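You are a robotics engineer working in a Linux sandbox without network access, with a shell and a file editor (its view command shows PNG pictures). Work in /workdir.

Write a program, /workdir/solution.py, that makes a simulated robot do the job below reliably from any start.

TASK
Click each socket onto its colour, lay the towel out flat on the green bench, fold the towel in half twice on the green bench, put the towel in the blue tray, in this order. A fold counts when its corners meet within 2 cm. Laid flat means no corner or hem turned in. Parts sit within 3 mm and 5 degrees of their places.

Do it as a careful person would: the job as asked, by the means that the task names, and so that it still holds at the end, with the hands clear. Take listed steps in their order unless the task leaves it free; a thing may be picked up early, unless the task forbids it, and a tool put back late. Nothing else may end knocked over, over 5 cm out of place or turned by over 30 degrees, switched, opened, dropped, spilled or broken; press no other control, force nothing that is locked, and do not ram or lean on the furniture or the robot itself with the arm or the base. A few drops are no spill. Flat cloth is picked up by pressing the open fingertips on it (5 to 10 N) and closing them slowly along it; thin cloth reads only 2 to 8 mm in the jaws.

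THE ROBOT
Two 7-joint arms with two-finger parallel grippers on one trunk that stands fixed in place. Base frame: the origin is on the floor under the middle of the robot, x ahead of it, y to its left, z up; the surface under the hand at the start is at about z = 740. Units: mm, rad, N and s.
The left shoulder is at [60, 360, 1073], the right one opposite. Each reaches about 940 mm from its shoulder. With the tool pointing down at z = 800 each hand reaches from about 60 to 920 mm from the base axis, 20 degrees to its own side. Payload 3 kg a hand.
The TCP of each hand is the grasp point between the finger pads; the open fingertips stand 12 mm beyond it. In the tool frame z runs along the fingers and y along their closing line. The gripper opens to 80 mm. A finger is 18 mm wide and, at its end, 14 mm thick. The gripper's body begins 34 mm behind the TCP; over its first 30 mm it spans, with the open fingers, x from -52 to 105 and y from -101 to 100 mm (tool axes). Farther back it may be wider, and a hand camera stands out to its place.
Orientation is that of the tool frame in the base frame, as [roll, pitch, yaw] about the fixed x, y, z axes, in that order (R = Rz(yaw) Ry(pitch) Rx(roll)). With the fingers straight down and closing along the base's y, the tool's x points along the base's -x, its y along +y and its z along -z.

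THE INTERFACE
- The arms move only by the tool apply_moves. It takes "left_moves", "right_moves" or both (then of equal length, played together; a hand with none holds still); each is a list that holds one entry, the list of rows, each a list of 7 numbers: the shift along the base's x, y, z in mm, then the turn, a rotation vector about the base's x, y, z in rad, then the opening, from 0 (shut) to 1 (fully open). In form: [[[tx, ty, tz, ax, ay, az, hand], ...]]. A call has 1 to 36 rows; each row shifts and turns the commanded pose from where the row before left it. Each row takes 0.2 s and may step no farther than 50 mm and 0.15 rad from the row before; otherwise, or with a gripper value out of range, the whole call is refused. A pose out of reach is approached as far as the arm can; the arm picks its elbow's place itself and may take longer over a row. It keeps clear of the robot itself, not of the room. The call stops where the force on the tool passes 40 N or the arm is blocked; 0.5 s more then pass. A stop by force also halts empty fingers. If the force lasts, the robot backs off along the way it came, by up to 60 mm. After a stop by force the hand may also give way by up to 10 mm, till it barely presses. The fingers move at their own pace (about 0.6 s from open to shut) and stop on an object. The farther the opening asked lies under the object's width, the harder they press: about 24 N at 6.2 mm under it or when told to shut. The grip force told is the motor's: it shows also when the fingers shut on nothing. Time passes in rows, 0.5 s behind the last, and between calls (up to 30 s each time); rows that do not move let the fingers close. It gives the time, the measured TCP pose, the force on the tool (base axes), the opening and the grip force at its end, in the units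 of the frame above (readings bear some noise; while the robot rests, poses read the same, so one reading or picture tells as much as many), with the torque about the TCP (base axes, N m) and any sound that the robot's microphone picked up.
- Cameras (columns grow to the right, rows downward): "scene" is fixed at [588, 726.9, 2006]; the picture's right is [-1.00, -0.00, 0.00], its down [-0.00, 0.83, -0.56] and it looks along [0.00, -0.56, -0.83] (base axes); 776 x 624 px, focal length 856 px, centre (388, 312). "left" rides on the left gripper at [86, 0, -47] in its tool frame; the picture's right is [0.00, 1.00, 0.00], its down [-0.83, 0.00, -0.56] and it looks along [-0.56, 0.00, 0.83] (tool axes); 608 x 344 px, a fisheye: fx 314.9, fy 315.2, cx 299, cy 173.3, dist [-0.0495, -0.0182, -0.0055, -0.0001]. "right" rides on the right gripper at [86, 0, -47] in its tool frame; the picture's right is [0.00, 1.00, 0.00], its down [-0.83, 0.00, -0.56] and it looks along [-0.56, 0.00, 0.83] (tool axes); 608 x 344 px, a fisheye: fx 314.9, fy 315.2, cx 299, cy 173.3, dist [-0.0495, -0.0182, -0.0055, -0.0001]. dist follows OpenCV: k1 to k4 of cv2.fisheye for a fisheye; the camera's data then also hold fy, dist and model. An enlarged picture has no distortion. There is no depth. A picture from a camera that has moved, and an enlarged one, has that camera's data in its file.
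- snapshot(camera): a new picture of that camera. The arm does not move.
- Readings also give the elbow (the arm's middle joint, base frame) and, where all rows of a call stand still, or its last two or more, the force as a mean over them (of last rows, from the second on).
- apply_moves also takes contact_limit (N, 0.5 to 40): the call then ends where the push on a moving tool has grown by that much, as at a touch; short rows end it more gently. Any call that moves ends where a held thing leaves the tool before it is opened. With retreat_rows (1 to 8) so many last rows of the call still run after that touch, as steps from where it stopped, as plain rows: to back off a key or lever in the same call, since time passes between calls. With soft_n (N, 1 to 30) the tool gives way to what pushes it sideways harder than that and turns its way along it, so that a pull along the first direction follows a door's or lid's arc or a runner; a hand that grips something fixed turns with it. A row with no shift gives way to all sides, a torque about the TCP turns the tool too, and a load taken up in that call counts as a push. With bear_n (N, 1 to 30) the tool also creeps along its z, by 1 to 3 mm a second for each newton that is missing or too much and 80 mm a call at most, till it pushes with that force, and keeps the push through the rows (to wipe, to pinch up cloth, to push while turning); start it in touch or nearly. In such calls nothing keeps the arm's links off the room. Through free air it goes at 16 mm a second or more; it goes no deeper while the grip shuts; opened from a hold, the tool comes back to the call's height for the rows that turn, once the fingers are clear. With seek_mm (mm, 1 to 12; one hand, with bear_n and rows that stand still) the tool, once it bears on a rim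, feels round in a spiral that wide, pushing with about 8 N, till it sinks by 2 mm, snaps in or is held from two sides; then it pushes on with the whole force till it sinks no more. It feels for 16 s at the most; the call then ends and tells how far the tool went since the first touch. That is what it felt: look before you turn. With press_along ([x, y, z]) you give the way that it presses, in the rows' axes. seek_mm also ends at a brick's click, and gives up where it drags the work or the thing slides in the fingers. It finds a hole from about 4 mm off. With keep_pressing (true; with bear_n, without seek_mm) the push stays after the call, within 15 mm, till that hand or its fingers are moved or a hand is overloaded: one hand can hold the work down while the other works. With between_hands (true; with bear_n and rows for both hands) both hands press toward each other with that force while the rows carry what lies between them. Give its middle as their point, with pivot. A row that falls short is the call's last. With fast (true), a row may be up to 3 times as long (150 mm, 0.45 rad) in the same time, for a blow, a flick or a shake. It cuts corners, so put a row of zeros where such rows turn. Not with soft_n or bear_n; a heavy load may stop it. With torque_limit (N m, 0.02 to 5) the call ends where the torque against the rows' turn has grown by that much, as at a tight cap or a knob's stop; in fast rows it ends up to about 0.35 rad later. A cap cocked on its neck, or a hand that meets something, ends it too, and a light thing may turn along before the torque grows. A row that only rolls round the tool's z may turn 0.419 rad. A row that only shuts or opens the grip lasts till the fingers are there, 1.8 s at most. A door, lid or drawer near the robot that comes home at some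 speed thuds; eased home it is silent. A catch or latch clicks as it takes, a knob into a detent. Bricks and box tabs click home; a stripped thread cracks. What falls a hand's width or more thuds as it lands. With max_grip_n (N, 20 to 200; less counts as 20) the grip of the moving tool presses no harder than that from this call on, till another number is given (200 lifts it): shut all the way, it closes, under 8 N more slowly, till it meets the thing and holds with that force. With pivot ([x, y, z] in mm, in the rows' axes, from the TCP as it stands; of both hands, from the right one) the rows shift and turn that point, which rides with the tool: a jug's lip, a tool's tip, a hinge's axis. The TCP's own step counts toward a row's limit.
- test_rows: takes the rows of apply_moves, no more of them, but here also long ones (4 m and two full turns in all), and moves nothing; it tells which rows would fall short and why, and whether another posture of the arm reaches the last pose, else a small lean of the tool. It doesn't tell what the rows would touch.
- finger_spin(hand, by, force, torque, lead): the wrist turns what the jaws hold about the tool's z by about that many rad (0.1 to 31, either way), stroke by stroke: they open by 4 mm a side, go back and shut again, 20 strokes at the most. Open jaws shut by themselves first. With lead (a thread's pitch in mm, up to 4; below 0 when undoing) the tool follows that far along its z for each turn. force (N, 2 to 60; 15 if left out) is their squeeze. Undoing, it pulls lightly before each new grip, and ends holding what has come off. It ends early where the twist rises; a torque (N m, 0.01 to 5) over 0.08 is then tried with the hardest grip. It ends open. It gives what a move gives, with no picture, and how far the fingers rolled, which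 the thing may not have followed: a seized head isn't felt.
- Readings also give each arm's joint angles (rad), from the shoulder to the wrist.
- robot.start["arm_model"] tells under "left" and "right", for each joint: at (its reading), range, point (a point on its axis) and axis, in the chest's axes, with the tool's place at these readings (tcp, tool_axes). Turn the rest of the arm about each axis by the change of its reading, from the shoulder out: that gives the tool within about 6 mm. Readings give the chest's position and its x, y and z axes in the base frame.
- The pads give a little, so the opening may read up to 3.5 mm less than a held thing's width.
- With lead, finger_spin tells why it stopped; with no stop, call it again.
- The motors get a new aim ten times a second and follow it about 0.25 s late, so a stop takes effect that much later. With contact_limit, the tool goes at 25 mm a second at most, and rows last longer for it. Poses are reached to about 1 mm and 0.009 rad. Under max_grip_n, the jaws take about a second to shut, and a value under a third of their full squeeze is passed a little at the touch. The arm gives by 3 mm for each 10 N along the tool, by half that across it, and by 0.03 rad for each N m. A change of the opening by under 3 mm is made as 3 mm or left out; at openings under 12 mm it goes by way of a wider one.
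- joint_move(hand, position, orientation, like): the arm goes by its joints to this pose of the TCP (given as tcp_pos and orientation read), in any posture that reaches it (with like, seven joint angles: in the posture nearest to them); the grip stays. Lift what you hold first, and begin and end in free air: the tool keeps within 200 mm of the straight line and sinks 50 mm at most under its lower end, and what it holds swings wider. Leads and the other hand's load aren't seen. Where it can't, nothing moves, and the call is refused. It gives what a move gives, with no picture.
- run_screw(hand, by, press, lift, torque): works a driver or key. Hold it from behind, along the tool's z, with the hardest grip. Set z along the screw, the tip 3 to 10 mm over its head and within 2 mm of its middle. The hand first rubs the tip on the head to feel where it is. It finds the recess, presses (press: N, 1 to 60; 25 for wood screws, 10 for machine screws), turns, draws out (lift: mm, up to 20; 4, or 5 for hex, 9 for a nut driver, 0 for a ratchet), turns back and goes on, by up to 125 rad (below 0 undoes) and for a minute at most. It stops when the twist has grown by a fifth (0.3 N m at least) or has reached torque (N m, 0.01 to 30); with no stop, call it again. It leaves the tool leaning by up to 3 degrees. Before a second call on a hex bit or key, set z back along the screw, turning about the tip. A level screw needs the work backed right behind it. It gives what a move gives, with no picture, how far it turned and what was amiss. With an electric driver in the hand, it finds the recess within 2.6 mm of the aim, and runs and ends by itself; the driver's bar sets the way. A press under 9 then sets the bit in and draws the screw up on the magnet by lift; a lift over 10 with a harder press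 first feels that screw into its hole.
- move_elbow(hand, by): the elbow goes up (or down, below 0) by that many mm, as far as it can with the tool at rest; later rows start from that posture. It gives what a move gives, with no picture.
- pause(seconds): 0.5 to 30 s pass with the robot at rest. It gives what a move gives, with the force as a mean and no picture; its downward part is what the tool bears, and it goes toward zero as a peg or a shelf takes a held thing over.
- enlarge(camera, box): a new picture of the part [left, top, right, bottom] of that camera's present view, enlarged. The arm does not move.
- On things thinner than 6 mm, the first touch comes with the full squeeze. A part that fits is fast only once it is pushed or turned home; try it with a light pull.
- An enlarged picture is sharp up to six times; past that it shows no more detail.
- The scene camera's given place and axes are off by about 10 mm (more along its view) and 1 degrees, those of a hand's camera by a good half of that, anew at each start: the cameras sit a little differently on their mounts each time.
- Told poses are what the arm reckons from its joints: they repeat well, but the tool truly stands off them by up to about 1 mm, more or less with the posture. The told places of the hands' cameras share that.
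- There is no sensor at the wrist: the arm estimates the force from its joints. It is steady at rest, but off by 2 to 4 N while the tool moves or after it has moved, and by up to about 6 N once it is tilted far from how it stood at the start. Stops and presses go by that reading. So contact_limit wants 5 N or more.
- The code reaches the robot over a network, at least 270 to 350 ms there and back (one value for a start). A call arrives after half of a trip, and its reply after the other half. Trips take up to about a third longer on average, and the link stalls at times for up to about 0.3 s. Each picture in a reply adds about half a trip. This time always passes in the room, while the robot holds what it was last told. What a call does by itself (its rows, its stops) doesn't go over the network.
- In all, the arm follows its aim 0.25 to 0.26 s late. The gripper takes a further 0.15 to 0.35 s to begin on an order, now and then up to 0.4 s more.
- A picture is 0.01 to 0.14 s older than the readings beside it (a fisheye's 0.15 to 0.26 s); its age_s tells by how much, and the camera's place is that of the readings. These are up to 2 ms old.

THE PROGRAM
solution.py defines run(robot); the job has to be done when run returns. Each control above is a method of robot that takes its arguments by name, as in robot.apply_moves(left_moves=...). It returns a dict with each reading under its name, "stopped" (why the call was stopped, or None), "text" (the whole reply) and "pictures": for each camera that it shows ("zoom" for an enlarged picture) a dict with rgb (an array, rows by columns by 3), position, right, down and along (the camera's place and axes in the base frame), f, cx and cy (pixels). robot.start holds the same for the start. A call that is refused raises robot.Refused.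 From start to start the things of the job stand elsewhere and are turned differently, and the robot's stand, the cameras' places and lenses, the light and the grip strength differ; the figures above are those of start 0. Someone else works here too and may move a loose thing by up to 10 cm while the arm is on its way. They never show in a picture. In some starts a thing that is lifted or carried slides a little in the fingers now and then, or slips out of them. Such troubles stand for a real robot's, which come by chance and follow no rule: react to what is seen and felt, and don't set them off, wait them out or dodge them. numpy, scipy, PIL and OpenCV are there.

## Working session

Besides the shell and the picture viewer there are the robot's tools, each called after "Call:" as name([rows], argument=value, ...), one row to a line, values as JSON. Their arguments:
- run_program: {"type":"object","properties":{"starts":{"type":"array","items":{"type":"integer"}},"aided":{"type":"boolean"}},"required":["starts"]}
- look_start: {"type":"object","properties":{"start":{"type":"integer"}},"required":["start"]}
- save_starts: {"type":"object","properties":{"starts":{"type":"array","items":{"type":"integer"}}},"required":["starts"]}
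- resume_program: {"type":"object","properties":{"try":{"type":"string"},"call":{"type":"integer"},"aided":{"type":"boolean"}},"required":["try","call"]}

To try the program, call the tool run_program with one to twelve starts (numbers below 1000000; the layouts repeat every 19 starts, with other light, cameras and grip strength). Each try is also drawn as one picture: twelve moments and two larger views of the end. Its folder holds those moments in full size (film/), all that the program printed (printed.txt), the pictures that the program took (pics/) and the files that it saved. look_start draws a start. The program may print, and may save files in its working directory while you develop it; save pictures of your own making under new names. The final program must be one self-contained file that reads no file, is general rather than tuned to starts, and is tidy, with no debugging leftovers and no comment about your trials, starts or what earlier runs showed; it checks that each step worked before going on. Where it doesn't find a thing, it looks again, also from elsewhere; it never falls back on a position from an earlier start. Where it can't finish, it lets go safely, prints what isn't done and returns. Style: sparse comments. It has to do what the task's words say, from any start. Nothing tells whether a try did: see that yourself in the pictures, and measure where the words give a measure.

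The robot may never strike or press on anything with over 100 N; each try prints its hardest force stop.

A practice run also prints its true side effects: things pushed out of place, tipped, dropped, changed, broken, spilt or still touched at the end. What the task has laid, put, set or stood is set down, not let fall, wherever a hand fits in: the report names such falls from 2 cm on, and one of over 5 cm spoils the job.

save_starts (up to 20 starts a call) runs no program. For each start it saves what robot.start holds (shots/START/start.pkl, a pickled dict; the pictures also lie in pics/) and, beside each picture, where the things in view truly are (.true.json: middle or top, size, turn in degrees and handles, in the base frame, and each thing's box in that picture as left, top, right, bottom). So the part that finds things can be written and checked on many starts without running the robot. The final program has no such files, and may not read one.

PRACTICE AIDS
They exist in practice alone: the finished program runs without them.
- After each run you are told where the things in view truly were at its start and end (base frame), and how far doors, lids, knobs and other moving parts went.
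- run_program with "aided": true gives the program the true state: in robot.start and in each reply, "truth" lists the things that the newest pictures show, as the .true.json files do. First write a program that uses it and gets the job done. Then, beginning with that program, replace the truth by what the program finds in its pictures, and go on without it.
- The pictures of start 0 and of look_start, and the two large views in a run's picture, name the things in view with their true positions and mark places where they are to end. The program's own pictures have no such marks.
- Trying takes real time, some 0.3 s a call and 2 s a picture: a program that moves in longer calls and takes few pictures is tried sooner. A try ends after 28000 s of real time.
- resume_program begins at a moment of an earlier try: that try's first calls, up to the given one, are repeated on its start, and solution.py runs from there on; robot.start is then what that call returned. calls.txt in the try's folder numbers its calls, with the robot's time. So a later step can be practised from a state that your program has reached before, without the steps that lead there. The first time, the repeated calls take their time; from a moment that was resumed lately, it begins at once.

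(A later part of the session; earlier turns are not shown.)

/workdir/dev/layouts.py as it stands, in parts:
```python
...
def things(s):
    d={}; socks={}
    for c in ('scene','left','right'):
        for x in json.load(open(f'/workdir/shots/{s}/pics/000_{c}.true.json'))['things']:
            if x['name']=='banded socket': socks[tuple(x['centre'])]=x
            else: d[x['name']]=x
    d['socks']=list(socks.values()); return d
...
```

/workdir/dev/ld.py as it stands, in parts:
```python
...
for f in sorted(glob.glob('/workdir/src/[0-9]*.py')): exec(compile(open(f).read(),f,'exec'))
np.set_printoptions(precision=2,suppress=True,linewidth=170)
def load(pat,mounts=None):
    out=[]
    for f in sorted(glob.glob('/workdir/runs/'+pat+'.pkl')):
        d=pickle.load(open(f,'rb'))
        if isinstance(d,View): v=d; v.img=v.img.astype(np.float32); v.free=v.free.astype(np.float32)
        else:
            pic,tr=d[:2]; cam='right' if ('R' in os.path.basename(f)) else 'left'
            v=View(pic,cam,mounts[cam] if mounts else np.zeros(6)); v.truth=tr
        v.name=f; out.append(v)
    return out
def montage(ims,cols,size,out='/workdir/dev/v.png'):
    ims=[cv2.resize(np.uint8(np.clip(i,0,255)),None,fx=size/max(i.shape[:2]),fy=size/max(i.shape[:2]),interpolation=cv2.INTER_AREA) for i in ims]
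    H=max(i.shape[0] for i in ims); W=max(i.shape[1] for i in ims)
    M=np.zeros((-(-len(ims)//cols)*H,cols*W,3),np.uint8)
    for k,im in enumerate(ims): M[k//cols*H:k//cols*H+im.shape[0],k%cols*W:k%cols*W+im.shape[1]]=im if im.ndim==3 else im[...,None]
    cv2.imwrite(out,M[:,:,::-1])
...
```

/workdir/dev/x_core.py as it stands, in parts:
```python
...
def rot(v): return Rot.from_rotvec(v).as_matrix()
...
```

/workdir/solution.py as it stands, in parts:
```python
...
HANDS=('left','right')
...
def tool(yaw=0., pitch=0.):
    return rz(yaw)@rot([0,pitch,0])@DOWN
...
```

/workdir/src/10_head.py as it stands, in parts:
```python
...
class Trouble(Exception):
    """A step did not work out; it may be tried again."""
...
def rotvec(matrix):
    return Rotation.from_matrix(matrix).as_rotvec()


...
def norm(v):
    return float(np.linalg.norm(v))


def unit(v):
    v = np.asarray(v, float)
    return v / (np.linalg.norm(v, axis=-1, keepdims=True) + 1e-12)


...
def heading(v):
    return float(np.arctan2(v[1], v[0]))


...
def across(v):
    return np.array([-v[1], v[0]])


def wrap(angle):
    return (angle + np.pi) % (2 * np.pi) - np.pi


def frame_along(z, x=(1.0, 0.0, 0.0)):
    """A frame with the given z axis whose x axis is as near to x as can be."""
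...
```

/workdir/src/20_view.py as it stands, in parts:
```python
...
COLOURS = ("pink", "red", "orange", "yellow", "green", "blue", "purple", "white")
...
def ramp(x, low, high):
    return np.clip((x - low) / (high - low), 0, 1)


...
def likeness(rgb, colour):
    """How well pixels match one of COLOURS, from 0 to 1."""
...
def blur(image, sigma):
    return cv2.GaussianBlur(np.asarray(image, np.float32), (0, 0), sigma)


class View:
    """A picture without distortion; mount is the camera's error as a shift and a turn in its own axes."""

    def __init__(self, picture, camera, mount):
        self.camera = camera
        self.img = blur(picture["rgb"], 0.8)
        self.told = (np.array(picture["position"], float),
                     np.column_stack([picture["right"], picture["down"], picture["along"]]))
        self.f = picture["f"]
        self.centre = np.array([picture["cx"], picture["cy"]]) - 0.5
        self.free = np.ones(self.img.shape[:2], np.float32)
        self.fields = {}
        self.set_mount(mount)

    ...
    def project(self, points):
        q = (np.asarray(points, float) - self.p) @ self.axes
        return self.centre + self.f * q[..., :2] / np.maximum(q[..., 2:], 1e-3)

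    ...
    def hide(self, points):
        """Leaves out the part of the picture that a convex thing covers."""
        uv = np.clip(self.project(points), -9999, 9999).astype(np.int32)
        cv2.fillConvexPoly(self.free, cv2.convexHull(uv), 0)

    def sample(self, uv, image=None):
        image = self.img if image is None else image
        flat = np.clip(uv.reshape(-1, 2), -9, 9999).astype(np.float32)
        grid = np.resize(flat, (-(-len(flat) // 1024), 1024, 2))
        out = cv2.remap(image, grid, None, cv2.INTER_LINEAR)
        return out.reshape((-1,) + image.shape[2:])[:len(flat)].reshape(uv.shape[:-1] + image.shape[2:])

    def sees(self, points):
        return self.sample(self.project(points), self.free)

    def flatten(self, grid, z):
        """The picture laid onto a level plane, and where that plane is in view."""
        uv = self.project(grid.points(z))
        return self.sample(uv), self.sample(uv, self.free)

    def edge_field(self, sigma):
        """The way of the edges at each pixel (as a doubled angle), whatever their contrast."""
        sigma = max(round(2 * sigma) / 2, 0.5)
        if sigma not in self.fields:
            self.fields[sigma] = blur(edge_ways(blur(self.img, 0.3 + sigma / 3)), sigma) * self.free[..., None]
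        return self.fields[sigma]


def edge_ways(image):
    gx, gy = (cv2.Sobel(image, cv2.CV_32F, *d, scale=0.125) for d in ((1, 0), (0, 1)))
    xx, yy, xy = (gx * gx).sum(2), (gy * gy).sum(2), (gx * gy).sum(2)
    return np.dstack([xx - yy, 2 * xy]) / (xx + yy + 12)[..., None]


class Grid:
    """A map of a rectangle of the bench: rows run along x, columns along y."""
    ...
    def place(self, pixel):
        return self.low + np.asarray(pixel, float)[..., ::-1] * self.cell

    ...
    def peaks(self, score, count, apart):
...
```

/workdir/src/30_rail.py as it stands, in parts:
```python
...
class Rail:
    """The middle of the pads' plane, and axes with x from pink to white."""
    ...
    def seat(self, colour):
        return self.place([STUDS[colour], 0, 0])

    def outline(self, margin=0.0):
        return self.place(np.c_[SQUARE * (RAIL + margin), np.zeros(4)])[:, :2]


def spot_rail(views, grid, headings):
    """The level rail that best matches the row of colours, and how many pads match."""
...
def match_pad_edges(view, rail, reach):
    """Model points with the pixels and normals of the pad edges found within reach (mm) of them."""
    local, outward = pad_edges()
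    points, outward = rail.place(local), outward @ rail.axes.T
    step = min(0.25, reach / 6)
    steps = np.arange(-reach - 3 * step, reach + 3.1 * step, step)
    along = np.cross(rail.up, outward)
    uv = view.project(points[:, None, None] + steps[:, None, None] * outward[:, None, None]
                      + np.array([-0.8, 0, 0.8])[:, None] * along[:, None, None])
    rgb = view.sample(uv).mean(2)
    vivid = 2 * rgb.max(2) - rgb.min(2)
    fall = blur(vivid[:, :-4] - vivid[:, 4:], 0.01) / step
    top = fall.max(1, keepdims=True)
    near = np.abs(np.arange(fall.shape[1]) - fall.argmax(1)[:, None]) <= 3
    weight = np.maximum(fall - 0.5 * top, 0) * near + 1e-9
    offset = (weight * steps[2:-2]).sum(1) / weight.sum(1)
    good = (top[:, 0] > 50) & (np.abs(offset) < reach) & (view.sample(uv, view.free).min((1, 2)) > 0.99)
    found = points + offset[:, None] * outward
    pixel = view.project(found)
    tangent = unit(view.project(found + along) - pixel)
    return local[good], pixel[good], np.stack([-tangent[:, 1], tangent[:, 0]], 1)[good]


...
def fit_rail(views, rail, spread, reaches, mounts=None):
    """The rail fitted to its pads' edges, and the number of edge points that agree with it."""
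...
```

View /workdir/dev/v.png

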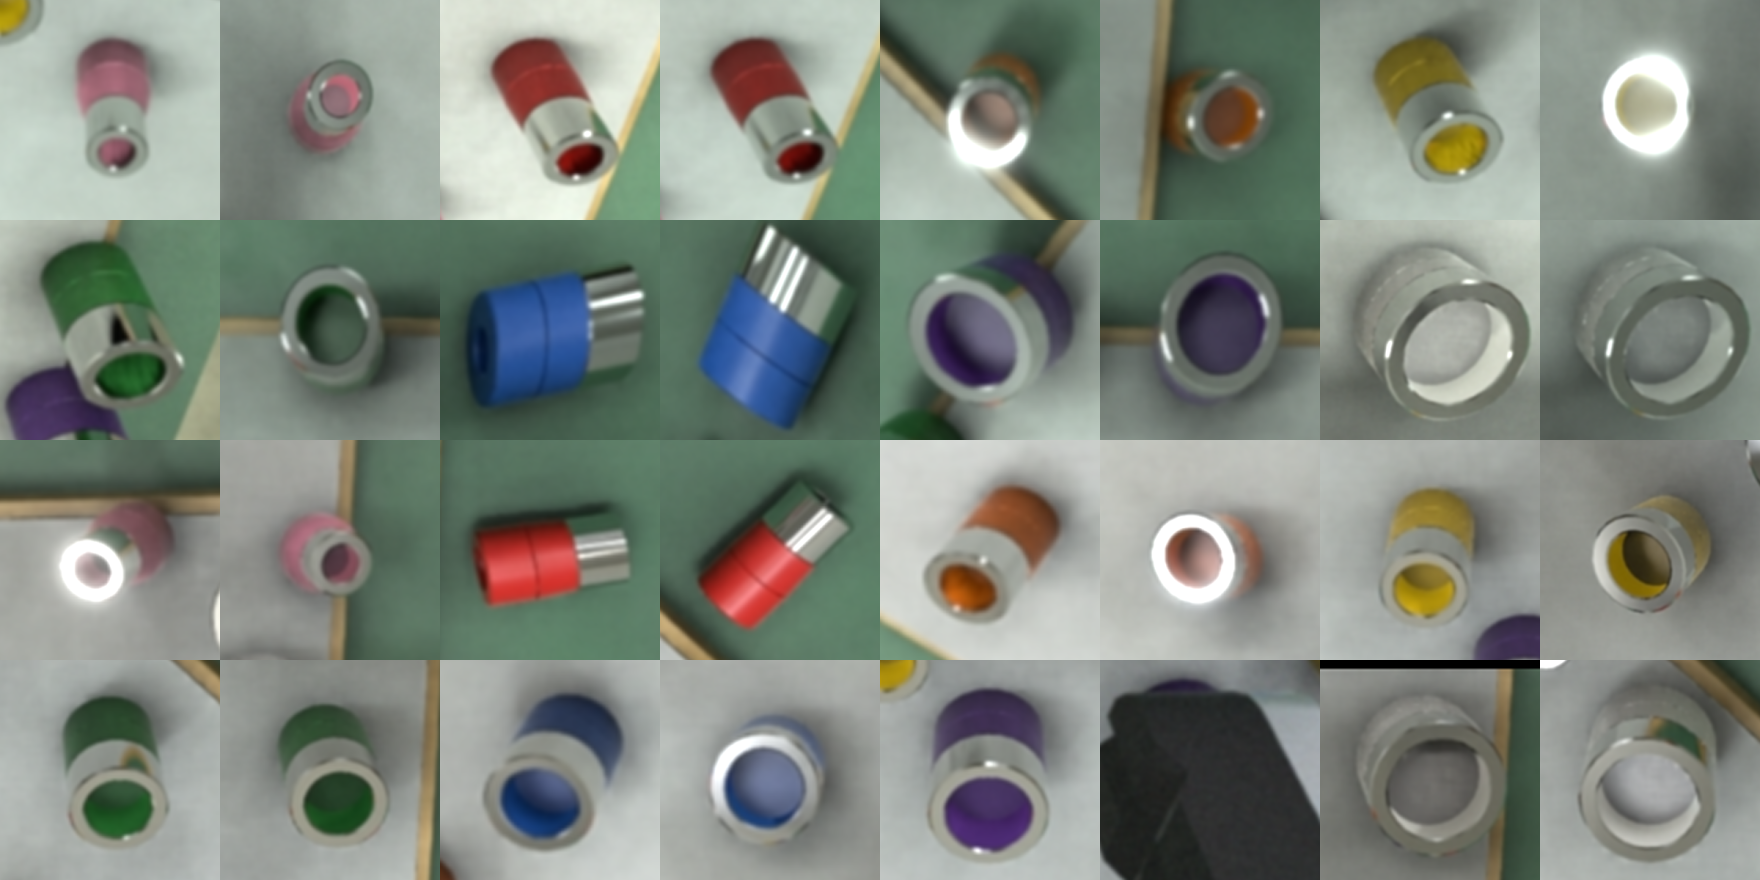

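```bash
cd /workdir && cat > src/40_sockets.py <<'E'
# ---------------------------------------------------------------- the sockets

LENGTH, BAND = 32.0, 20.0
RADII = np.array([[8.5, 6.5, 4.3], [8.5, 7.5, 5.3], [9.0, 8.7, 6.3], [9.5, 9.3, 6.8],
                  [11.0, 10.7, 7.8], [12.0, 11.8, 8.8], [13.0, 12.8, 9.8], [15.0, 14.8, 11.3]])


class Socket:
    """A socket by the middle of its coloured end (foot) and the way from there to its chrome end."""

    def __init__(self, colour, foot, axis, score=0.0):
        self.colour, self.foot, self.axis, self.score = colour, foot, axis, score
        self.radius = RADII[colour, 0]
        self.middle = foot + axis * LENGTH / 2
        self.stands = axis[2] > 0.7

    def hull(self, margin=0.0):
        frame = frame_along(self.axis)
        rim = [frame[:, :2] @ way(a) * (self.radius + margin) for a in np.arange(12) * np.pi / 6]
        return np.array([self.foot + r + self.axis * h for r in rim for h in (-margin, LENGTH + margin)])


def socket_model(colour, from_top):
    """Edge points, their tangents and points of the colour; x is toward the viewer, z along the socket."""
    band, top, bore = RADII[colour]
    front, whole = np.linspace(-1.3, 1.3, 9), np.arange(16) * np.pi / 8
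    arcs = [(band, 0, front), (top, BAND, front), (top, LENGTH, whole), (bore, LENGTH, whole)]
    if not from_top:
        arcs = [(top, LENGTH - 0.5, front), (band, BAND, front), (band, 0, whole), (4.2, 0, whole)]
    points = [[*r * way(a), h] for r, h, angles in arcs for a in angles]
    tangents = [[*across(way(a)), 0] for _, _, angles in arcs for a in angles]
    for h in np.linspace(2, LENGTH - 2, 8):
        points += [[0.7, side * (band if h < BAND else top), h] for side in (-1, 1)]
        tangents += [[0, 0, 1]] * 2
    paint = [[*band * way(a), h] for a in (-0.9, -0.3, 0.3, 0.9) for h in (3, 7, 11, 15)]
    chrome = [[*top * way(a), h] for a in (-0.7, 0, 0.7) for h in (25, 29)]
    return np.array(points), np.array(tangents, float), np.array(paint + chrome)


def socket_scores(views, colour, feet, axes, sharpness):
    """How well sockets at these poses match the pictures' edges and colours, from 0 to about 1."""
    models = [np.array(part) for part in zip(socket_model(colour, False), socket_model(colour, True))]
    edges = edge_weight = tint = tint_weight = 0
    for view in views:
        if not view.sees(feet[::7] + axes[::7] * LENGTH / 2).any():
            continue
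        to_camera = view.p - feet - axes * LENGTH / 2
        height = (to_camera * axes).sum(1)
        toward = unit(to_camera - height[:, None] * axes)
        frames = np.stack([toward, np.cross(axes, toward), axes], 1)
        points, tangents, faces = (m[(height > 0).astype(int)] @ frames for m in models)
        scale = view.scale(feet[0])
        uv = view.project(points + feet[:, None])
        du, dv = np.moveaxis(view.project(points + feet[:, None] + 0.1 * tangents) - uv, -1, 0) / (0.1 * scale)
        length = np.hypot(du, dv) + 1e-6
        field = view.sample(uv, view.edge_field(sharpness * scale))
        edges += ((field[..., 0] * (dv * dv - du * du) - field[..., 1] * 2 * du * dv) / length).sum(1)
        edge_weight += (view.sample(uv, view.free) * length).sum(1)
        uv = view.project(faces + feet[:, None])
        weight = view.sample(uv, view.free) * (ramp(np.sqrt(1 - (height / np.linalg.norm(to_camera, axis=1)) ** 2), 0.1, 0.4))[:, None]
        like = likeness(view.sample(uv), colour) * weight
        tint += like[:, :16].mean(1) - (0 if colour == 7 else 0.5 * like[:, 16:].mean(1))
        tint_weight += weight[:, :16].mean(1)
    if np.isscalar(edges):
        return np.zeros(len(feet))
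    return edges / (edge_weight + 10) * (0.3 + 0.7 * ramp((tint + 0.05) / (tint_weight + 0.1), 0, 0.8))


def lattice(reach, step):
    line = np.arange(-reach, reach + step / 2, step)
    return np.stack(np.meshgrid(line, line, [0.0]), -1).reshape(-1, 3)


def best_socket(views, colour, middles, axes, sharpness):
    """The best of all pairs of these middles and axes."""
    middles, axes = np.repeat(middles, len(axes), 0), np.tile(axes, (len(middles), 1))
    feet = middles - axes * LENGTH / 2
    scores = socket_scores(views, colour, feet, axes, sharpness)
    k = scores.argmax()
    return Socket(colour, feet[k], axes[k], scores[k])


def refine_socket(views, socket, reach=3.0):
    for span, step, turn in ((reach, 1.0, 0.1), (1.0, 0.25, 0.03)):
        axes = [socket.axis] if socket.stands else [rot(UP * a * turn) @ socket.axis for a in range(-3, 4)]
        socket = best_socket(views, socket.colour, socket.middle + lattice(span, step), np.array(axes), 0.2 + 0.4 * step)
    return socket


def socket_near(views, colour, xy):
    """The best socket round a place: standing or lying, on the bench or on the board."""
    level = np.array([at(way(a), 0) for a in np.arange(16) * np.pi / 8])
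    found = []
    for ground in (BENCH, BOARD):
        found.append(best_socket(views, colour, at(xy, ground + LENGTH / 2) + lattice(14, 2), UP[None], 1.0))
        found.append(best_socket(views, colour, at(xy, ground + RADII[colour, 0]) + lattice(10, 2.5), level, 1.2))
    found.sort(key=lambda s: -s.score)
    if found[0].score < 0.12:
        return found[0]
    return max((refine_socket(views, s) for s in found[:3]), key=lambda s: s.score)


def socket_hints(views, grid, colour):
    """Maps that peak where a socket of this colour may be."""
    tint = rings = seen = 0
    radius = RADII[colour, 1:, None] / grid.cell
    angles = np.arange(24) * np.pi / 12
    for view in views:
        rgb, free = view.flatten(grid, BOARD + 6)
        like = likeness(rgb, colour) * free
        tint += np.maximum(blur(like, 6 / grid.cell) - blur(like, 20 / grid.cell), 0)
        seen += free
        if COLOURS[colour] == "white":
            rgb, free = view.flatten(grid, BOARD + LENGTH)
            field = blur(edge_ways(rgb), 0.8) * free[..., None]
            for r in radius:
                for a in angles:
                    rings += cv2.warpAffine(field @ way(2 * a), np.c_[np.eye(2), r * way(a)], grid.shape[::-1])
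    seen = blur(seen, 3) + 0.5
    return [tint / seen] + ([] if np.isscalar(rings) else [rings / seen])


def find_socket(views, grid, colour, allowed):
    spots = [xy for hint in socket_hints(views, grid, colour) for xy in grid.peaks(hint * allowed, 3, 22)]
    best = Socket(colour, np.zeros(3), UP)
    for xy in spots:
        best = max(best, socket_near(views, colour, xy), key=lambda s: s.score)
    return best


E
cat > dev/t.py <<'E'
exec(open('/workdir/dev/ld.py').read())
from layouts import things
cal=pickle.load(open('/workdir/dev/cal.pkl','rb'))
ims=[];allf={}
for st in (0,9,13,1,2,10):
    V=load(f'007_start{st}/p*board*',cal[st][2]); rail=Rail(*cal[st][:2])
    for v in V: v.hide(np.r_[[rail.place([*q*RAIL,z]) for q in SQUARE for z in (0,-13)]])
    g=Grid(rail.p+[-330,-60,0],rail.p+[300,380,0],1.5); ok=~g.paint(rail.outline(3))
    so=np.array([s['centre'] for s in things(st)['socks']]); t=time.time(); out=[]
    for c in range(8):
        s=find_socket(V,g,c,ok); allf[st,c]=(s.foot,s.axis); d=s.middle-so; d=d[np.linalg.norm(d,axis=1).argmin()]
        out.append('%s %.2f %s%s'%(COLOURS[c][:3],s.score,np.round(d,0).astype(int),'' if s.stands else 'L'))
    print(st,*out,round(time.time()-t,1),sep=' | ')
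pickle.dump(allf,open('/workdir/dev/socks.pkl','wb'))
E
python3 dev/t.py
```

```text
0 | pin 0.47 [0 1 0] | red 0.56 [0 2 0] | ora 0.37 [0 2 0] | yel 0.69 [0 2 0] | gre 0.61 [0 2 0] | blu 0.38 [1 2 0] | pur 0.44 [0 2 0] | whi 0.39 [  0   4 -12] | 7.3
9 | pin 0.71 [0 1 0] | red 0.50 [1 1 0] | ora 0.38 [1 1 0] | yel 0.62 [1 1 0] | gre 0.45 [0 1 0] | blu 0.67 [1 1 0]L | pur 0.55 [1 1 0] | whi 0.56 [0 1 0] | 6.3
13 | pin 0.54 [2 2 0] | red 0.56 [0 1 0] | ora 0.71 [0 1 0] | yel 0.70 [-1  1  0] | gre 0.52 [0 0 1]L | blu 0.50 [0 1 0] | pur 0.69 [-1  1  0] | whi 0.28 [ 0 -1  0] | 7.2
1 | pin 0.48 [2 0 0] | red 0.57 [ 2 -1  0] | ora 0.62 [2 0 0]L | yel 0.72 [ 1 -1  0] | gre 0.59 [ 2 -1  0] | blu 0.59 [2 0 0] | pur 0.63 [ 3 -1  0] | whi 0.55 [ 1 -1  0] | 6.9
2 | pin 0.42 [1 0 0] | red 0.57 [0 0 0] | ora 0.49 [0 0 0] | yel 0.69 [0 0 0] | gre 0.34 [1 1 0] | blu 0.52 [0 1 0] | pur 0.58 [0 0 0]L | whi 0.71 [0 1 0] | 7.0
10 | pin 0.62 [ 1 -1  0] | red 0.64 [1 0 0]L | ora 0.62 [2 0 0] | yel 0.64 [ 2 -1  0] | gre 0.26 [1 0 0] | blu 0.64 [1 0 0] | pur 0.73 [ 1 -1  0] | whi 0.58 [ 1 -1  0] | 7.0
```

```bash
cd /workdir && cat > dev/t.py <<'E'
exec(open('/workdir/dev/ld.py').read())
from layouts import things
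cal=pickle.load(open('/workdir/dev/cal.pkl','rb')); F=pickle.load(open('/workdir/dev/socks.pkl','rb'))
VV={st:load(f'007_start{st}/p*board*',cal[st][2]) for st in cal}
sm=socket_model
def total(c):
    return np.mean([socket_scores(VV[st],c,F[st,c][0][None],F[st,c][1][None],0.25)[0] for st in cal if (st,c)!=(0,7)])
for rep in range(2):
  for c in range(8):
    for j in (2,1,0):
        r0=RADII[c,j]; sc=[]; ds=np.arange(-1.2,1.21,0.1)
        for d in ds: RADII[c,j]=r0+d; sc.append(total(c))
        RADII[c,j]=r0+ds[np.argmax(sc)]
    for st in cal:
        if (st,c)!=(0,7): s=refine_socket(VV[st],Socket(c,*F[st,c]),1.); F[st,c]=(s.foot,s.axis)
    print(c,RADII[c],total(c))
for nm,ds in (('BAND',np.arange(18,23,.5)),('LENGTH',np.arange(30,34,.5))):
    o=globals()[nm]; r=[]
    for d in ds: globals()[nm]=d; r.append(np.mean([total(c) for c in range(8)]))
    globals()[nm]=o; print(nm,ds,np.array(r)*100)
rail=Rail(*cal[0][:2]); g=Grid(rail.p+[-330,-60,0],rail.p+[300,380,0],1.5)
H=socket_hints(VV[0],g,7); print([g.peaks(h,4,22) for h in H]); s=socket_near(VV[0],7,[299,295]); print(s.middle,s.axis,s.score)
montage([h/h.max()*255 for h in H],2,500)
E
python3 dev/t.py
```

```text
0 [7.6 6.4 4.4] 0.5959498769687429
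1 [7.7 7.5 5.2] 0.6479837805421578
2 [8.7 8.7 6.2] 0.5418115350621707
3 [9.2 9.1 6.9] 0.6881247739731307
4 [10.2 10.4  7.5] 0.5090126110483069
5 [11.4 11.6  8.7] 0.5901685777310026
6 [12.8 12.8  9.7] 0.6086917630907048
7 [14.9 14.4 11.2] 0.5502296338969318
0 [7.5 6.5 4.4] 0.5971135706535957
1 [7.5 7.4 5. ] 0.6474170726680836
2 [8.6 8.7 6.2] 0.5439847727038378
3 [9.1 9.1 6.8] 0.6893567622581792
4 [10.  10.3  7.4] 0.5128223413952431
5 [11.3 11.5  8.7] 0.5933230383480493
6 [12.7 12.8  9.7] 0.6106611325832604
7 [14.8 14.4 11.2] 0.5505076175509258
BAND [18.  18.5 19.  19.5 20.  20.5 21.  21.5 22.  22.5] [57.07 57.87 58.6  59.13 59.31 59.02 58.22 57.08 55.89 54.85]
LENGTH [30.  30.5 31.  31.5 32.  32.5 33.  33.5] [54.36 56.26 57.94 59.05 59.31 58.57 56.84 54.64]
[[array([613.18, 154.66]), array([610.18, 426.16]), array([542.68, 150.16]), array([520.18, 150.16])], [array([373.18, 180.16]), array([350.68, 234.16]), array([313.18, 225.16]), array([563.68, 124.66])]]
[299.75 297.25 754.8 ] [ 0.07 -1.    0.  ] 0.6370980525650685
```

View /workdir/dev/v.png

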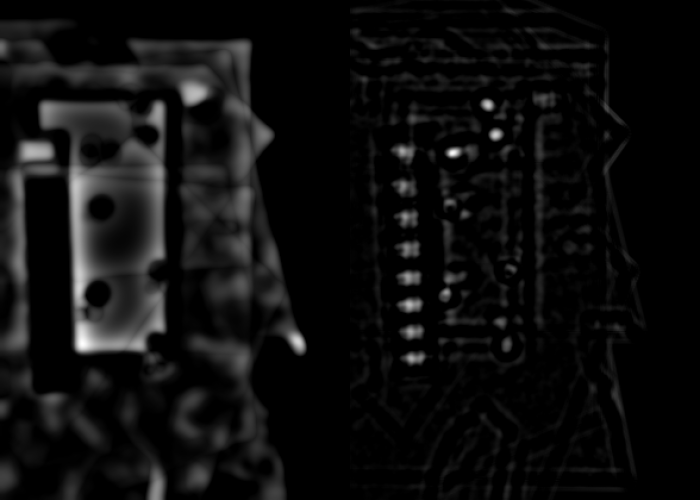

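```bash
cd /workdir && grep -n -A6 "test_rows" runs/00[2-4]*/solution.py | head -30; grep -h -i -m3 "short\|reach" runs/00[2-4]*/printed.txt runs/00[2-4]*/log.txt 2>/dev/null | cut -c1-600 | head -8; python3 - <<'E'
import pickle
s=pickle.load(open('/workdir/shots/0/start.pkl','rb')); print(list(s)); print(s['arm_model']['left'])
E
```

```text
['stopped', 'text', 'clock', 'left_tcp_pos', 'left_orientation', 'left_wrist_force', 'left_moment', 'left_gripper_width', 'left_grip_force', 'left_joint angles', 'left_elbow', 'right_tcp_pos', 'right_orientation', 'right_wrist_force', 'right_moment', 'right_gripper_width', 'right_grip_force', 'right_joint angles', 'right_elbow', 'chest position', 'chest axes', 'pictures', 'arm_model']
{'at': [0.06632, -0.30142, 0.08604, 2.57942, 0.03281, 0.86272, 0.12671], 'range': [[-2.86234, 2.86234], [-1.72788, 1.72788], [-2.86234, 2.86234], [0.10472, 3.03687], [-2.86234, 2.86234], [-0.57596, 3.12414], [-3.64774, 2.07694]], 'point': [[60.0, 360.0, 0.0], [60.0, 360.0, 0.0], [-33.6, 366.2, 301.8], [44.2, 353.9, 326.2], [386.5, 307.6, 139.1], [386.5, 307.6, 139.1], [473.8, 296.5, 32.1]], 'axis': [[0.0, 0.0, -1.0], [0.0663, 0.9978, 0.0], [0.2962, -0.0197, -0.9549], [0.1479, 0.9887, 0.0255], [-0.7536, 0.096, 0.6503], [0.1268, 0.9919, 0.0005], [-0.0001, -0.0005, 1.0]], 'slides': [False, False, False, False, False, False, False], 'tcp': [473.8, 296.5, -67.9], 'tool_axes': [[-1.0, 0.0005, -0.0001], [0.0005, 1.0, 0.0005], [0.0001, 0.0005, -1.0]]}
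```

```bash
cd /workdir && df -h /workdir | tail -1 && python3 - <<'E'
import re
s=open('src/40_sockets.py').read()
s=re.sub(r"RADII = np.array\(\[\[.*?\]\]\)","""RADII = np.array([[7.9, 6.5, 4.4], [7.9, 7.4, 5.1], [8.7, 8.7, 6.2], [9.2, 9.1, 6.8],
                  [10.3, 10.3, 7.4], [11.4, 11.5, 8.7], [12.7, 12.8, 9.7], [14.8, 14.4, 11.2]])""",s,flags=re.S)
s=s.replace("""        like = likeness(view.sample(uv), colour) * weight
        tint += like[:, :16].mean(1) - (0 if colour == 7 else 0.5 * like[:, 16:].mean(1))
""","""        rgb = view.sample(uv)
        like, contrast = likeness(rgb, colour) * weight, 0.5
        if COLOURS[colour] == "white":
            shade = rgb.sum(2) / (np.median(rgb[:, :16].sum(2), axis=1, keepdims=True) + 1)
            like, contrast = like * ramp(np.abs(shade - 1), 0.4, 0.2), 0.5 * (axes[:, 2] < 0.5)
        tint += like[:, :16].mean(1) - contrast * like[:, 16:].mean(1)
""")
s=s.replace("""        weight = view.sample(uv, view.free) * (ramp(np.sqrt(1 - (height / np.linalg.norm(to_camera, axis=1)) ** 2), 0.1, 0.4))[:, None]
""","""        side_on = (unit(to_camera) * toward).sum(1, keepdims=True)
        weight = view.sample(uv, view.free) * ramp(side_on, 0.1, 0.4)
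""")
s=s.replace("""        like = likeness(rgb, colour) * free
        tint += np.maximum(blur(like, 6 / grid.cell) - blur(like, 20 / grid.cell), 0)
""","""        like = likeness(rgb, colour) * free
        if COLOURS[colour] == "white":
            like *= rgb.min(2) / 255
        tint += cv2.morphologyEx(blur(like, 5 / grid.cell), cv2.MORPH_TOPHAT, np.ones((int(50 / grid.cell),) * 2))
""")
s=s.replace("""(band, BAND, front), (band, 0, whole), (4.2, 0, whole)]""","""(band, BAND, front), (band, 0, whole), (4.2, 0, whole)]""")
s=s.replace("""    points = [[*r * way(a), h]""","""    arcs.append((band, 9.5, front[2:7]))
    points = [[*r * way(a), h]""")
open('src/40_sockets.py','w').write(s)
E
cat > dev/t.py <<'E'
exec(open('/workdir/dev/ld.py').read())
from layouts import things
cal=pickle.load(open('/workdir/dev/cal.pkl','rb'))
ims=[];allf={}
for st in (0,9,13,1,2,10):
    V=load(f'007_start{st}/p*board*',cal[st][2]); rail=Rail(*cal[st][:2])
    for v in V: v.hide(np.r_[[rail.place([*q*RAIL,z]) for q in SQUARE for z in (0,-13)]])
    g=Grid(rail.p+[-330,-60,0],rail.p+[300,380,0],1.5); ok=~g.paint(rail.outline(3))
    so=np.array([s['centre'] for s in things(st)['socks']]); t=time.time(); out=[]
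    for c in range(8):
        s=find_socket(V,g,c,ok); allf[st,c]=(s.foot,s.axis); d=s.middle-so; d=d[np.linalg.norm(d,axis=1).argmin()]
        ok&=np.linalg.norm(g.xy-s.middle[:2],axis=2)>20
        out.append('%s %.2f %s%s'%(COLOURS[c][:3],s.score,np.round(d,0).astype(int),'' if s.stands else 'L%s %.2f'%(s.axis[:2],refine_socket(V,Socket(c,s.foot+32*s.axis,-s.axis)).score)))
    print(st,*out,round(time.time()-t,1),sep=' | ')
E
python3 dev/t.py
```

```text
/dev/vda        252G  2.0G   80G   3% /
0 | pin 0.52 [0 2 0] | red 0.59 [0 2 0] | ora 0.37 [0 2 0] | yel 0.66 [-1  3  0] | gre 0.67 [0 2 0] | blu 0.40 [1 2 0] | pur 0.42 [0 2 0] | whi 0.66 [1 3 1]L[-0.07  1.  ] 0.36 | 9.6
9 | pin 0.71 [0 1 0] | red 0.55 [0 1 0] | ora 0.38 [1 1 0] | yel 0.62 [0 1 0] | gre 0.48 [0 2 0] | blu 0.34 [-2 -6 -1]L[-0.98 -0.19] 0.13 | pur 0.54 [1 2 0] | whi 0.58 [0 1 0] | 10.3
13 | pin 0.55 [1 2 0] | red 0.58 [0 2 0] | ora 0.69 [-1  2  0] | yel 0.66 [-1  2  0] | gre 0.50 [0 0 0]L[-0.29  0.96] 0.13 | blu 0.49 [0 1 0] | pur 0.66 [-1  1  0] | whi 0.56 [1 1 1]L[-0.2   0.98] 0.31 | 10.8
1 | pin 0.53 [2 0 0] | red 0.59 [ 1 -1  0] | ora 0.58 [2 1 0]L[-0.26  0.97] 0.15 | yel 0.68 [ 1 -1  0] | gre 0.64 [2 0 0] | blu 0.60 [2 0 0] | pur 0.62 [ 2 -1  0] | whi 0.54 [ 1 -1  0] | 10.7
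2 | pin 0.47 [0 0 0] | red 0.60 [0 0 0] | ora 0.47 [0 0 0] | yel 0.65 [0 0 0] | gre 0.32 [0 1 0] | blu 0.57 [0 1 0] | pur 0.54 [0 0 0]L[0. 1.] 0.14 | whi 0.71 [0 1 0] | 11.2
10 | pin 0.63 [1 0 0] | red 0.56 [2 0 0]L[-0.16  0.99] 0.14 | ora 0.62 [1 0 0] | yel 0.63 [1 0 0] | gre 0.24 [1 0 0] | blu 0.67 [1 0 0] | pur 0.68 [1 0 0] | whi 0.60 [1 0 0] | 9.1
```

```bash
cd /workdir && python3 - <<'E'
s=open('src/40_sockets.py').read()
a=s.index("def socket_near"); b=s.index("def socket_hints")
s=s[:a]+'''def socket_near(views, colour, xy):
    """The best socket round a place: standing or lying, on the bench or on the board."""
    level = np.array([at(way(a), 0) for a in np.arange(24) * np.pi / 12])
    found = []
    for height, axes, step in ((LENGTH / 2, UP[None], 2.0), (RADII[colour, 0], level, 3.0)):
        for ground in (BOARD, BENCH):
            rough = best_socket(views, colour, at(xy, ground + height) + lattice(15, step), axes, 0.5 * step)
            found.append(refine_socket(views, rough) if rough.score > 0.08 else rough)
        if max(s.score for s in found) > CERTAIN:
            break
    return max(found, key=lambda s: s.score)


'''+s[b:]
s=s.replace("""        best = max(best, socket_near(views, colour, xy), key=lambda s: s.score)
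""","""        if best.score < CERTAIN:
            best = max(best, socket_near(views, colour, xy), key=lambda s: s.score)
""")
s=s.replace("LENGTH, BAND = 32.0, 20.0\n","LENGTH, BAND = 32.0, 20.0\nLIKELY, CERTAIN = 0.22, 0.45\n")
open('src/40_sockets.py','w').write(s)
E
python3 dev/t.py
cat > src/50_arms.py <<'E'
# ---------------------------------------------------------------- the arms

def bearing(hand, p):
    return heading([p[0] - 60, p[1] - 360 * SIDE[hand]])


def wrist_angle(hand, p, yaw):
    """The yaw as the wrist would turn to it, and how far that is from the middle of its range."""
    middle = bearing(hand, p) - 0.785 * SIDE[hand]
    return middle + wrap(yaw - middle), abs(wrap(yaw - middle))


def lean_and_yaw(hand, p, axes):
    z = axes[:, 2]
    lean = unit(np.cross(-UP, z)) * np.arccos(np.clip(-z[2], -1, 1))
    return np.r_[lean, wrist_angle(hand, p, heading(-(rot(-lean) @ axes)[:, 0]))[0]]


def box_corners(low, high):
    return np.array([[x, y, z] for x in (low[0], high[0]) for y in (low[1], high[1]) for z in (low[2], high[2])], float)


class Arms:
    """Both arms and the cameras. A goal is (position, axes, opening in mm); None or nothing keeps what is."""

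    def __init__(self, robot):
        self.robot, self.now = robot, robot.start
        self.opening = {hand: min(80.0, self.width(hand)) for hand in HANDS}
        self.mounts = {camera: np.zeros(6) for camera in ("scene",) + HANDS}
        self.eyes = {}
        for hand in HANDS:
            p, axes = self.pose(hand)
            eye, eye_axes = camera_pose(robot.start["pictures"][hand])
            self.eyes[hand] = (axes.T @ (eye - p), axes.T @ eye_axes)

    def pose(self, hand):
        return self.tcp(hand), Rotation.from_euler("xyz", self.now[hand + "_orientation"]).as_matrix()

    def tcp(self, hand):
        return np.array(self.now[hand + "_tcp_pos"], float)

    def width(self, hand):
        return self.now[hand + "_gripper_width"]

    def plan(self, goals, step):
        goals = {hand: g if isinstance(g, list) else [g] for hand, g in goals.items()}
        state = {hand: (*self.pose(hand), self.opening[hand]) for hand in goals}
        rows = {hand: [] for hand in goals}
        for legs in zip(*goals.values()):
            spans, count = {}, 1
            for hand, leg in zip(goals, legs):
                old = state[hand]
                new = state[hand] = tuple(o if n is None else n for o, n in zip(old, (*leg, None, None)))
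                a, b = lean_and_yaw(hand, *old[:2]), lean_and_yaw(hand, *new[:2])
                spans[hand] = (new[0] - old[0], a, b)
                count = max(count, norm(new[0] - old[0]) / step, (norm(b[:3] - a[:3]) + abs(b[3] - a[3])) / 0.14)
            count = int(np.ceil(count))
            for hand, (shift, a, b) in spans.items():
                turns = [rot(q[:3]) @ tool(q[3]) for q in np.linspace(a, b, count + 1)]
                rows[hand] += [[*shift / count, *rotvec(s @ r.T), state[hand][2] / 80] for r, s in zip(turns, turns[1:])]
        return rows

    def play(self, rows, **options):
        """Plays the rows; gives the reason if they were stopped."""
        for first in range(0, len(next(iter(rows.values()))), 36):
            part = {hand: [[float(x) for x in row] for row in r[first:first + 36]] for hand, r in rows.items()}
            self.now = self.robot.apply_moves(**{hand + "_moves": [r] for hand, r in part.items()}, **options)
            self.opening.update({hand: 80 * r[-1][6] for hand, r in part.items()})
            if self.now["stopped"]:
                return self.now["stopped"]
        return None

    def move(self, goals, step=45.0, **options):
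        return self.play(self.plan(goals, step), **options)

    def go(self, hand, *goals, step=45.0):
        """A move of one hand that has to arrive."""
        stopped = self.move({hand: list(goals)}, step)
        end = [goal[0] for goal in goals if goal[0] is not None]
        if stopped or end and norm(self.tcp(hand) - end[-1]) > 5:
            raise Trouble(f"the {hand} hand did not get through: {stopped or 'out of reach'}")

    def grip(self, hands, openings, **options):
        return self.play({hand: [[0] * 6 + [o / 80] for o in openings] for hand in hands}, **options)

    def wait(self, seconds):
        self.now = self.robot.pause(seconds=seconds)

    def reaches(self, hand, *goals):
        rows = self.plan({hand: list(goals)}, 45.0)[hand]
        size = -(-len(rows) // 36)
        rows = [[*np.sum([r[:3] for r in part], 0), *rotvec(np.linalg.multi_dot([np.eye(3)] + [rot(r[3:6]) for r in part[::-1]])), 1]
                for part in (rows[k:k + size] for k in range(0, len(rows), size))]
        reply = self.robot.test_rows(**{hand + "_moves": [[[float(x) for x in row] for row in rows]]})
        return "short" not in reply["text"]

    def viewpoint(self, hand, point, yaw, pitch, distance):
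        """The pose from which the hand's camera looks straight at a point."""
        axes = tool(yaw, pitch)
        eye, eye_axes = self.eyes[hand]
        return point - axes @ (eye + distance * eye_axes[:, 2]), axes

    def look(self, camera, point, radius):
        """An enlarged picture of a ball round a point, with the fingers marked as hiding what is behind them."""
        picture = self.robot.start["pictures"][camera]
        eye, eye_axes = camera_pose(picture)
        if camera in HANDS:
            p, axes = self.pose(camera)
            eye, eye_axes = p + axes @ self.eyes[camera][0], axes @ self.eyes[camera][1]
        q = (point - eye) @ eye_axes
        off = np.arctan2(norm(q[:2]), q[2])
        off = off * (1 + picture["dist"][0] * off ** 2) if camera in HANDS else np.tan(off)
        size = np.array(picture["rgb"].shape[1::-1])
        half = picture["f"] * np.arctan2(radius, norm(q))
        middle = np.clip([picture["cx"], picture["cy"]] + picture["f"] * off * unit(q[:2]), 10, size - 10)
        box = np.r_[np.maximum(middle - half, 0), np.minimum(middle + half, size)]
        reply = self.robot.enlarge(camera=camera, box=[int(b) for b in box])
        view = View(reply["pictures"]["zoom"], camera, self.mounts[camera])
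        if camera in HANDS:
            gap, margin = self.width(camera) / 2, 1.0 if self.mounts[camera].any() else 6.0
            finger = np.r_[box_corners([-9 - margin, gap - margin, -20], [9 + margin, gap + 16 + margin, 12 + margin]),
                           box_corners([-14, gap + 2, -40], [14, gap + 50, -34])]
            for side in (1, -1):
                view.hide(p + finger * [1, side, 1] @ axes.T)
        return view


E
python3 - <<'E'
s=open('/workdir/src/20_view.py').read()
s=s.replace('''        self.told = (np.array(picture["position"], float),
                     np.column_stack([picture["right"], picture["down"], picture["along"]]))
''','''        self.told = camera_pose(picture)
''').replace('''class View:''','''def camera_pose(picture):
    return np.array(picture["position"], float), np.column_stack([picture["right"], picture["down"], picture["along"]])


class View:''')
open('/workdir/src/20_view.py','w').write(s)
E
cat > dev/hooks.py <<'E'


# ======== development hooks
import pickle as _pk, time as _time, traceback as _tb
_LOG = open('log.txt', 'w'); _N = [0, 0]; _T0 = _time.time()
def _fmt(x):
    if isinstance(x, np.ndarray): return str(np.round(x.astype(float), 2 if np.abs(x).max(initial=0) < 4 else 1).tolist()).replace(' ', '')
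    if isinstance(x, (float, np.floating)): return '%.2f' % x
    if isinstance(x, (list, tuple)): return '(' + ' '.join(_fmt(y) for y in x) + ')'
    return str(x)
def note(*a): print(*[_fmt(x) for x in a], file=_LOG, flush=True)
class _Spy:
    def __init__(s, r): s._r = r; s.start = r.start; s.Refused = r.Refused; s.truth = r.start.get('truth'); s.pic = None
    def __getattr__(s, name):
        def call(**kw):
            out = getattr(s._r, name)(**kw); _N[0] += 1
            if out.get('truth'): s.truth = out['truth']
            if name == 'enlarge': s.pic = out['pictures']['zoom']
            elif name == 'test_rows': note('  #%d test' % _N[0], out['text'][:260].replace('\n', ' '))
            else:
                hs = [h for h in HANDS if h + '_moves' in kw or kw.get('hand') == h] or HANDS
                note('  #%d t=%.0f' % (_N[0], out['clock']), name if name != 'apply_moves' else len(kw[hs[0] + '_moves'][0]), {k: v for k, v in kw.items() if 'moves' not in k} or '',
                     *[(h[0], np.array(out[h + '_tcp_pos']), np.round(out[h + '_wrist_force']).astype(int).tolist(), out[h + '_gripper_width'], round(out[h + '_grip_force'])) for h in hs],
                     (out['stopped'] or '')[:150], out.get('sound', '') or '')
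            return out
        return call
_look = Arms.look
def _look2(self, camera, point, radius):
    import sys
    v = _look(self, camera, point, radius); _N[1] += 1; v.name = 'v%03d_%s' % (_N[1], sys._getframe(1).f_code.co_name.strip('<>'))
    pic = dict(self.robot.pic); pic['rgb'] = cv2.imencode('.png', pic['rgb'])[1]
    _pk.dump(dict(pic=pic, camera=camera, mount=self.mounts[camera].copy(), free=np.packbits(v.free > 0.5), truth=self.robot.truth,
                  now={k: x for k, x in self.now.items() if k not in ('pictures', 'arm_model')}), open(v.name + '.pkl', 'wb'))
    note('  #%d %s %s' % (_N[0], v.name, camera))
    return v
Arms.look = _look2
_run = run
def run(robot):
    try: _run(_Spy(robot))
    except Exception: note(_tb.format_exc()); print(_tb.format_exc()[-400:])
    note('real time', _time.time() - _T0)
E
cat > dev/build.sh <<'E'
#!/bin/bash
# build.sh [experiment.py] -> development build with hooks;  build.sh final -> clean file
cd /workdir
if [ "$1" = final ]; then cat src/[0-9]*.py | grep -v '^ *note(' > solution.py; else cat src/[0-9]*.py $1 dev/hooks.py > solution.py; fi
python3 -c "import ast;ast.parse(open('solution.py').read())" && wc -l solution.py
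E
chmod +x dev/build.sh
python3 - <<'E'
s=open('/workdir/dev/ld.py').read()
s=s.replace("        if isinstance(d,View): v=d; v.img=v.img.astype(np.float32); v.free=v.free.astype(np.float32)\n",
"""        if isinstance(d,dict):
            pic=d['pic']; pic['rgb']=cv2.imdecode(pic['rgb'],1); v=View(pic,d['camera'],mounts[d['camera']] if mounts else d['mount']); v.truth=d['truth']; v.now=d['now']
            v.free=np.unpackbits(d['free'])[:v.free.size].reshape(v.free.shape).astype(np.float32)
""").replace("np.set_print","def note(*a): print(*a)\nnp.set_print")
open('/workdir/dev/ld.py','w').write(s)
E
cat > dev/x1.py <<'E'
def run(robot):
    arms=Arms(robot)
    arms.move({h:(at((430,250*SIDE[h]),1100),tool(0,.35),80) for h in HANDS})
    over=[arms.look(h,at((520,250*SIDE[h]),BENCH),270) for h in HANDS]
    rail,sc=spot_rail(over,Grid([200,-300],[900,600],3.),np.radians(np.arange(0,360,2.)))
    V=[]
    mid=rail.p+[-20,100,-13]
    for yaw,pitch in ((0,0.0),(-0.8,0),(-1.57,0.1)):
        arms.go('left',arms.viewpoint('left',mid,yaw,pitch,330))
        V+=[arms.look('left',mid+[dx,0,0],150) for dx in (-95,95)]
    C=[]
    for yaw,pitch in ((-1.57,0.6),(0,-0.1),(0.9,0.5)):
        arms.go('left',arms.viewpoint('left',rail.p,yaw,pitch,230)); C.append(arms.look('left',rail.p,130))
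    rail,n=fit_rail(V+C,rail,[30,30,10,.3,.3,.3],(4,4,2,1,1),arms.mounts); note('rail',rail.p,rail.up*57.3,n,arms.mounts['left'])
    if rail.up[2]>0.9995:
        rail.p[2]=PAD_LEVEL; rail,n=fit_rail(V+C,rail,[30,30,.02,.3,.3,.3],(2,1,1),arms.mounts); note('rail',rail.p,rail.up*57.3,n,arms.mounts['left'])
    for v in V: v.hide(np.r_[[rail.place([*q*RAIL,z]) for q in SQUARE for z in (0,-13)]])
    g=Grid(rail.p+[-330,-60,0],rail.p+[300,380,0],1.5); ok=~g.paint(rail.outline(3)); S=[]
    for c in range(8):
        s=find_socket(V,g,c,ok); S.append(s); ok&=np.linalg.norm(g.xy-s.middle[:2],axis=2)>20; note(COLOURS[c],s.foot,s.axis,s.score)
    note(arms.reaches('left',(at((200,300),800),tool(0))),arms.reaches('left',(at((500,300),800),tool(0))))
    k=0; done=[]
    for c in sorted(range(8),key=lambda c:-rail.seat(c)[0]):
        s=S[c]
        if not s.stands or norm(s.foot[:2]-[60,360])<290: continue
        others=np.array([o.middle[:2] for o in S if o is not s and o.colour not in done]+[rail.place([x,0,0])[:2] for x in range(-160,161,10)])
        w=2*s.radius+14
        yaw=max(np.arange(-1.6,1.0,.2),key=lambda y:min(np.linalg.norm(others-(s.foot[:2]+sd*across(way(y))*(w/2+7)),axis=1).min() for sd in (1,-1)).clip(0,38)-abs(y))
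        G=s.foot+UP*22
        arms.go('left',(at(G,870),tool(yaw),w+16),(G+UP*45,))
        v=arms.look('left',s.middle,45); s2=refine_socket([v],s,5); note('##',COLOURS[c],'close look',s2.foot-s.foot,s2.score); G=s2.foot+UP*22
        arms.go('left',(G+UP*25,None,w),(G,),step=15); arms.grip(['left'],[0]*4)
        arms.look('left',s.middle,35)
        lean=rotvec(frame_along(rail.up)); R=rot(lean)@tool(wrap(2*heading(rail.axes[:,0]))/2)
        arms.go('left',(at(G,850),),(rail.seat(c)+rail.up*75,R),(rail.seat(c)+rail.up*50,))
        v=arms.look('left',rail.seat(c)+rail.up*15,60); v2=arms.look('left',arms.tcp('left'),30)
        p,Rm=arms.pose('left'); v.hide(Socket(c,p+Rm[:,2]*22,-Rm[:,2]).hull(1.5))
        for o in done: v.hide(Socket(o,rail.seat(o),rail.up).hull(1.5))
        r2,n=fit_rail([v],rail,[5,5,.05,.001,.001,.02],(3,1.5,1)); note('rail shift',r2.seat(c)-rail.seat(c),n); rail=r2
        off=[0,0,1.0,0,2.0,0,1.5,3][k]*rail.axes[:,k%2*0+(k//2)%2]; k+=1; note('offset',off)
        arms.go('left',(rail.seat(c)+off+rail.up*(22+13),),step=10)
        st=arms.move({'left':(rail.seat(c)+off+rail.up*20,)},step=2,contact_limit=6); note('depth',(arms.tcp('left')-rail.seat(c))@rail.up-22)
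        if (arms.tcp('left')-rail.seat(c))@rail.up-22>7.5: arms.grip(['left'],[0]*3,bear_n=26,seek_mm=4)
        else: arms.grip(['left'],[0]*8,bear_n=26)
        note('depth',(arms.tcp('left')-rail.seat(c))@rail.up-22,arms.now['text'][:330].replace('\n',' '))
        arms.grip(['left'],[w]*3); arms.go('left',(rail.seat(c)+rail.up*70,None,w+16))
        v=arms.look('left',rail.seat(c)+rail.up*15,60)
        s3=best_socket([v],c,rail.seat(c)+np.arange(12,28,.5)[:,None]*rail.up,rail.up[None],.4); note('seated at',(s3.foot-rail.seat(c))@rail.up,s3.score); done.append(c)
    arms.go('left',(at(arms.tcp('left'),950),))
    arms.look('left',rail.p,200)
    P=at((760,-330),800)
    if abs(rail.p[0]-515)<3:
      for pitch in (0.7,0.87,1.05,-0.5,-0.7,-0.87):
        arms.move({'right':[(P+UP*60,tool(1.57,pitch),0),(P-UP*10,)]}); arms.move({'right':(at(P,745),)},step=5,contact_limit=5); note('pitch',pitch*57.3,arms.tcp('right')[2]-BENCH); arms.move({'right':(P+UP*60,)})
E
dev/build.sh dev/x1.py
```

```text
0 | pin 0.52 [0 2 0] | red 0.59 [0 2 0] | ora 0.37 [0 2 0] | yel 0.66 [-1  3  0] | gre 0.67 [0 2 0] | blu 0.40 [1 2 0] | pur 0.42 [0 2 0] | whi 0.66 [1 3 1]L[-0.07  1.  ] 0.36 | 7.6
9 | pin 0.71 [0 1 0] | red 0.55 [0 1 0] | ora 0.38 [1 1 0] | yel 0.62 [0 1 0] | gre 0.48 [0 2 0] | blu 0.64 [ 1  1 -1]L[-0.19  0.98] 0.16 | pur 0.54 [1 2 0] | whi 0.58 [0 1 0] | 6.1
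13 | pin 0.55 [1 2 0] | red 0.58 [0 2 0] | ora 0.69 [-1  2  0] | yel 0.66 [-1  2  0] | gre 0.51 [0 0 0]L[-0.3   0.95] 0.13 | blu 0.49 [0 1 0] | pur 0.66 [-1  1  0] | whi 0.56 [0 1 1]L[-0.19  0.98] 0.30 | 4.6
1 | pin 0.53 [2 0 0] | red 0.59 [ 1 -1  0] | ora 0.58 [2 1 0]L[-0.26  0.97] 0.15 | yel 0.68 [ 1 -1  0] | gre 0.64 [2 0 0] | blu 0.60 [2 0 0] | pur 0.62 [ 2 -1  0] | whi 0.54 [ 1 -1  0] | 4.2
2 | pin 0.47 [0 0 0] | red 0.60 [0 0 0] | ora 0.47 [0 0 0] | yel 0.65 [0 0 0] | gre 0.32 [0 1 0] | blu 0.57 [0 1 0] | pur 0.54 [0 0 0]L[0. 1.] 0.14 | whi 0.71 [0 1 0] | 7.4
10 | pin 0.63 [1 0 0] | red 0.56 [2 0 0]L[-0.16  0.99] 0.14 | ora 0.62 [1 0 0] | yel 0.63 [1 0 0] | gre 0.24 [1 0 0] | blu 0.67 [1 0 0] | pur 0.68 [1 0 0] | whi 0.60 [1 0 0] | 5.5
681 solution.py
```

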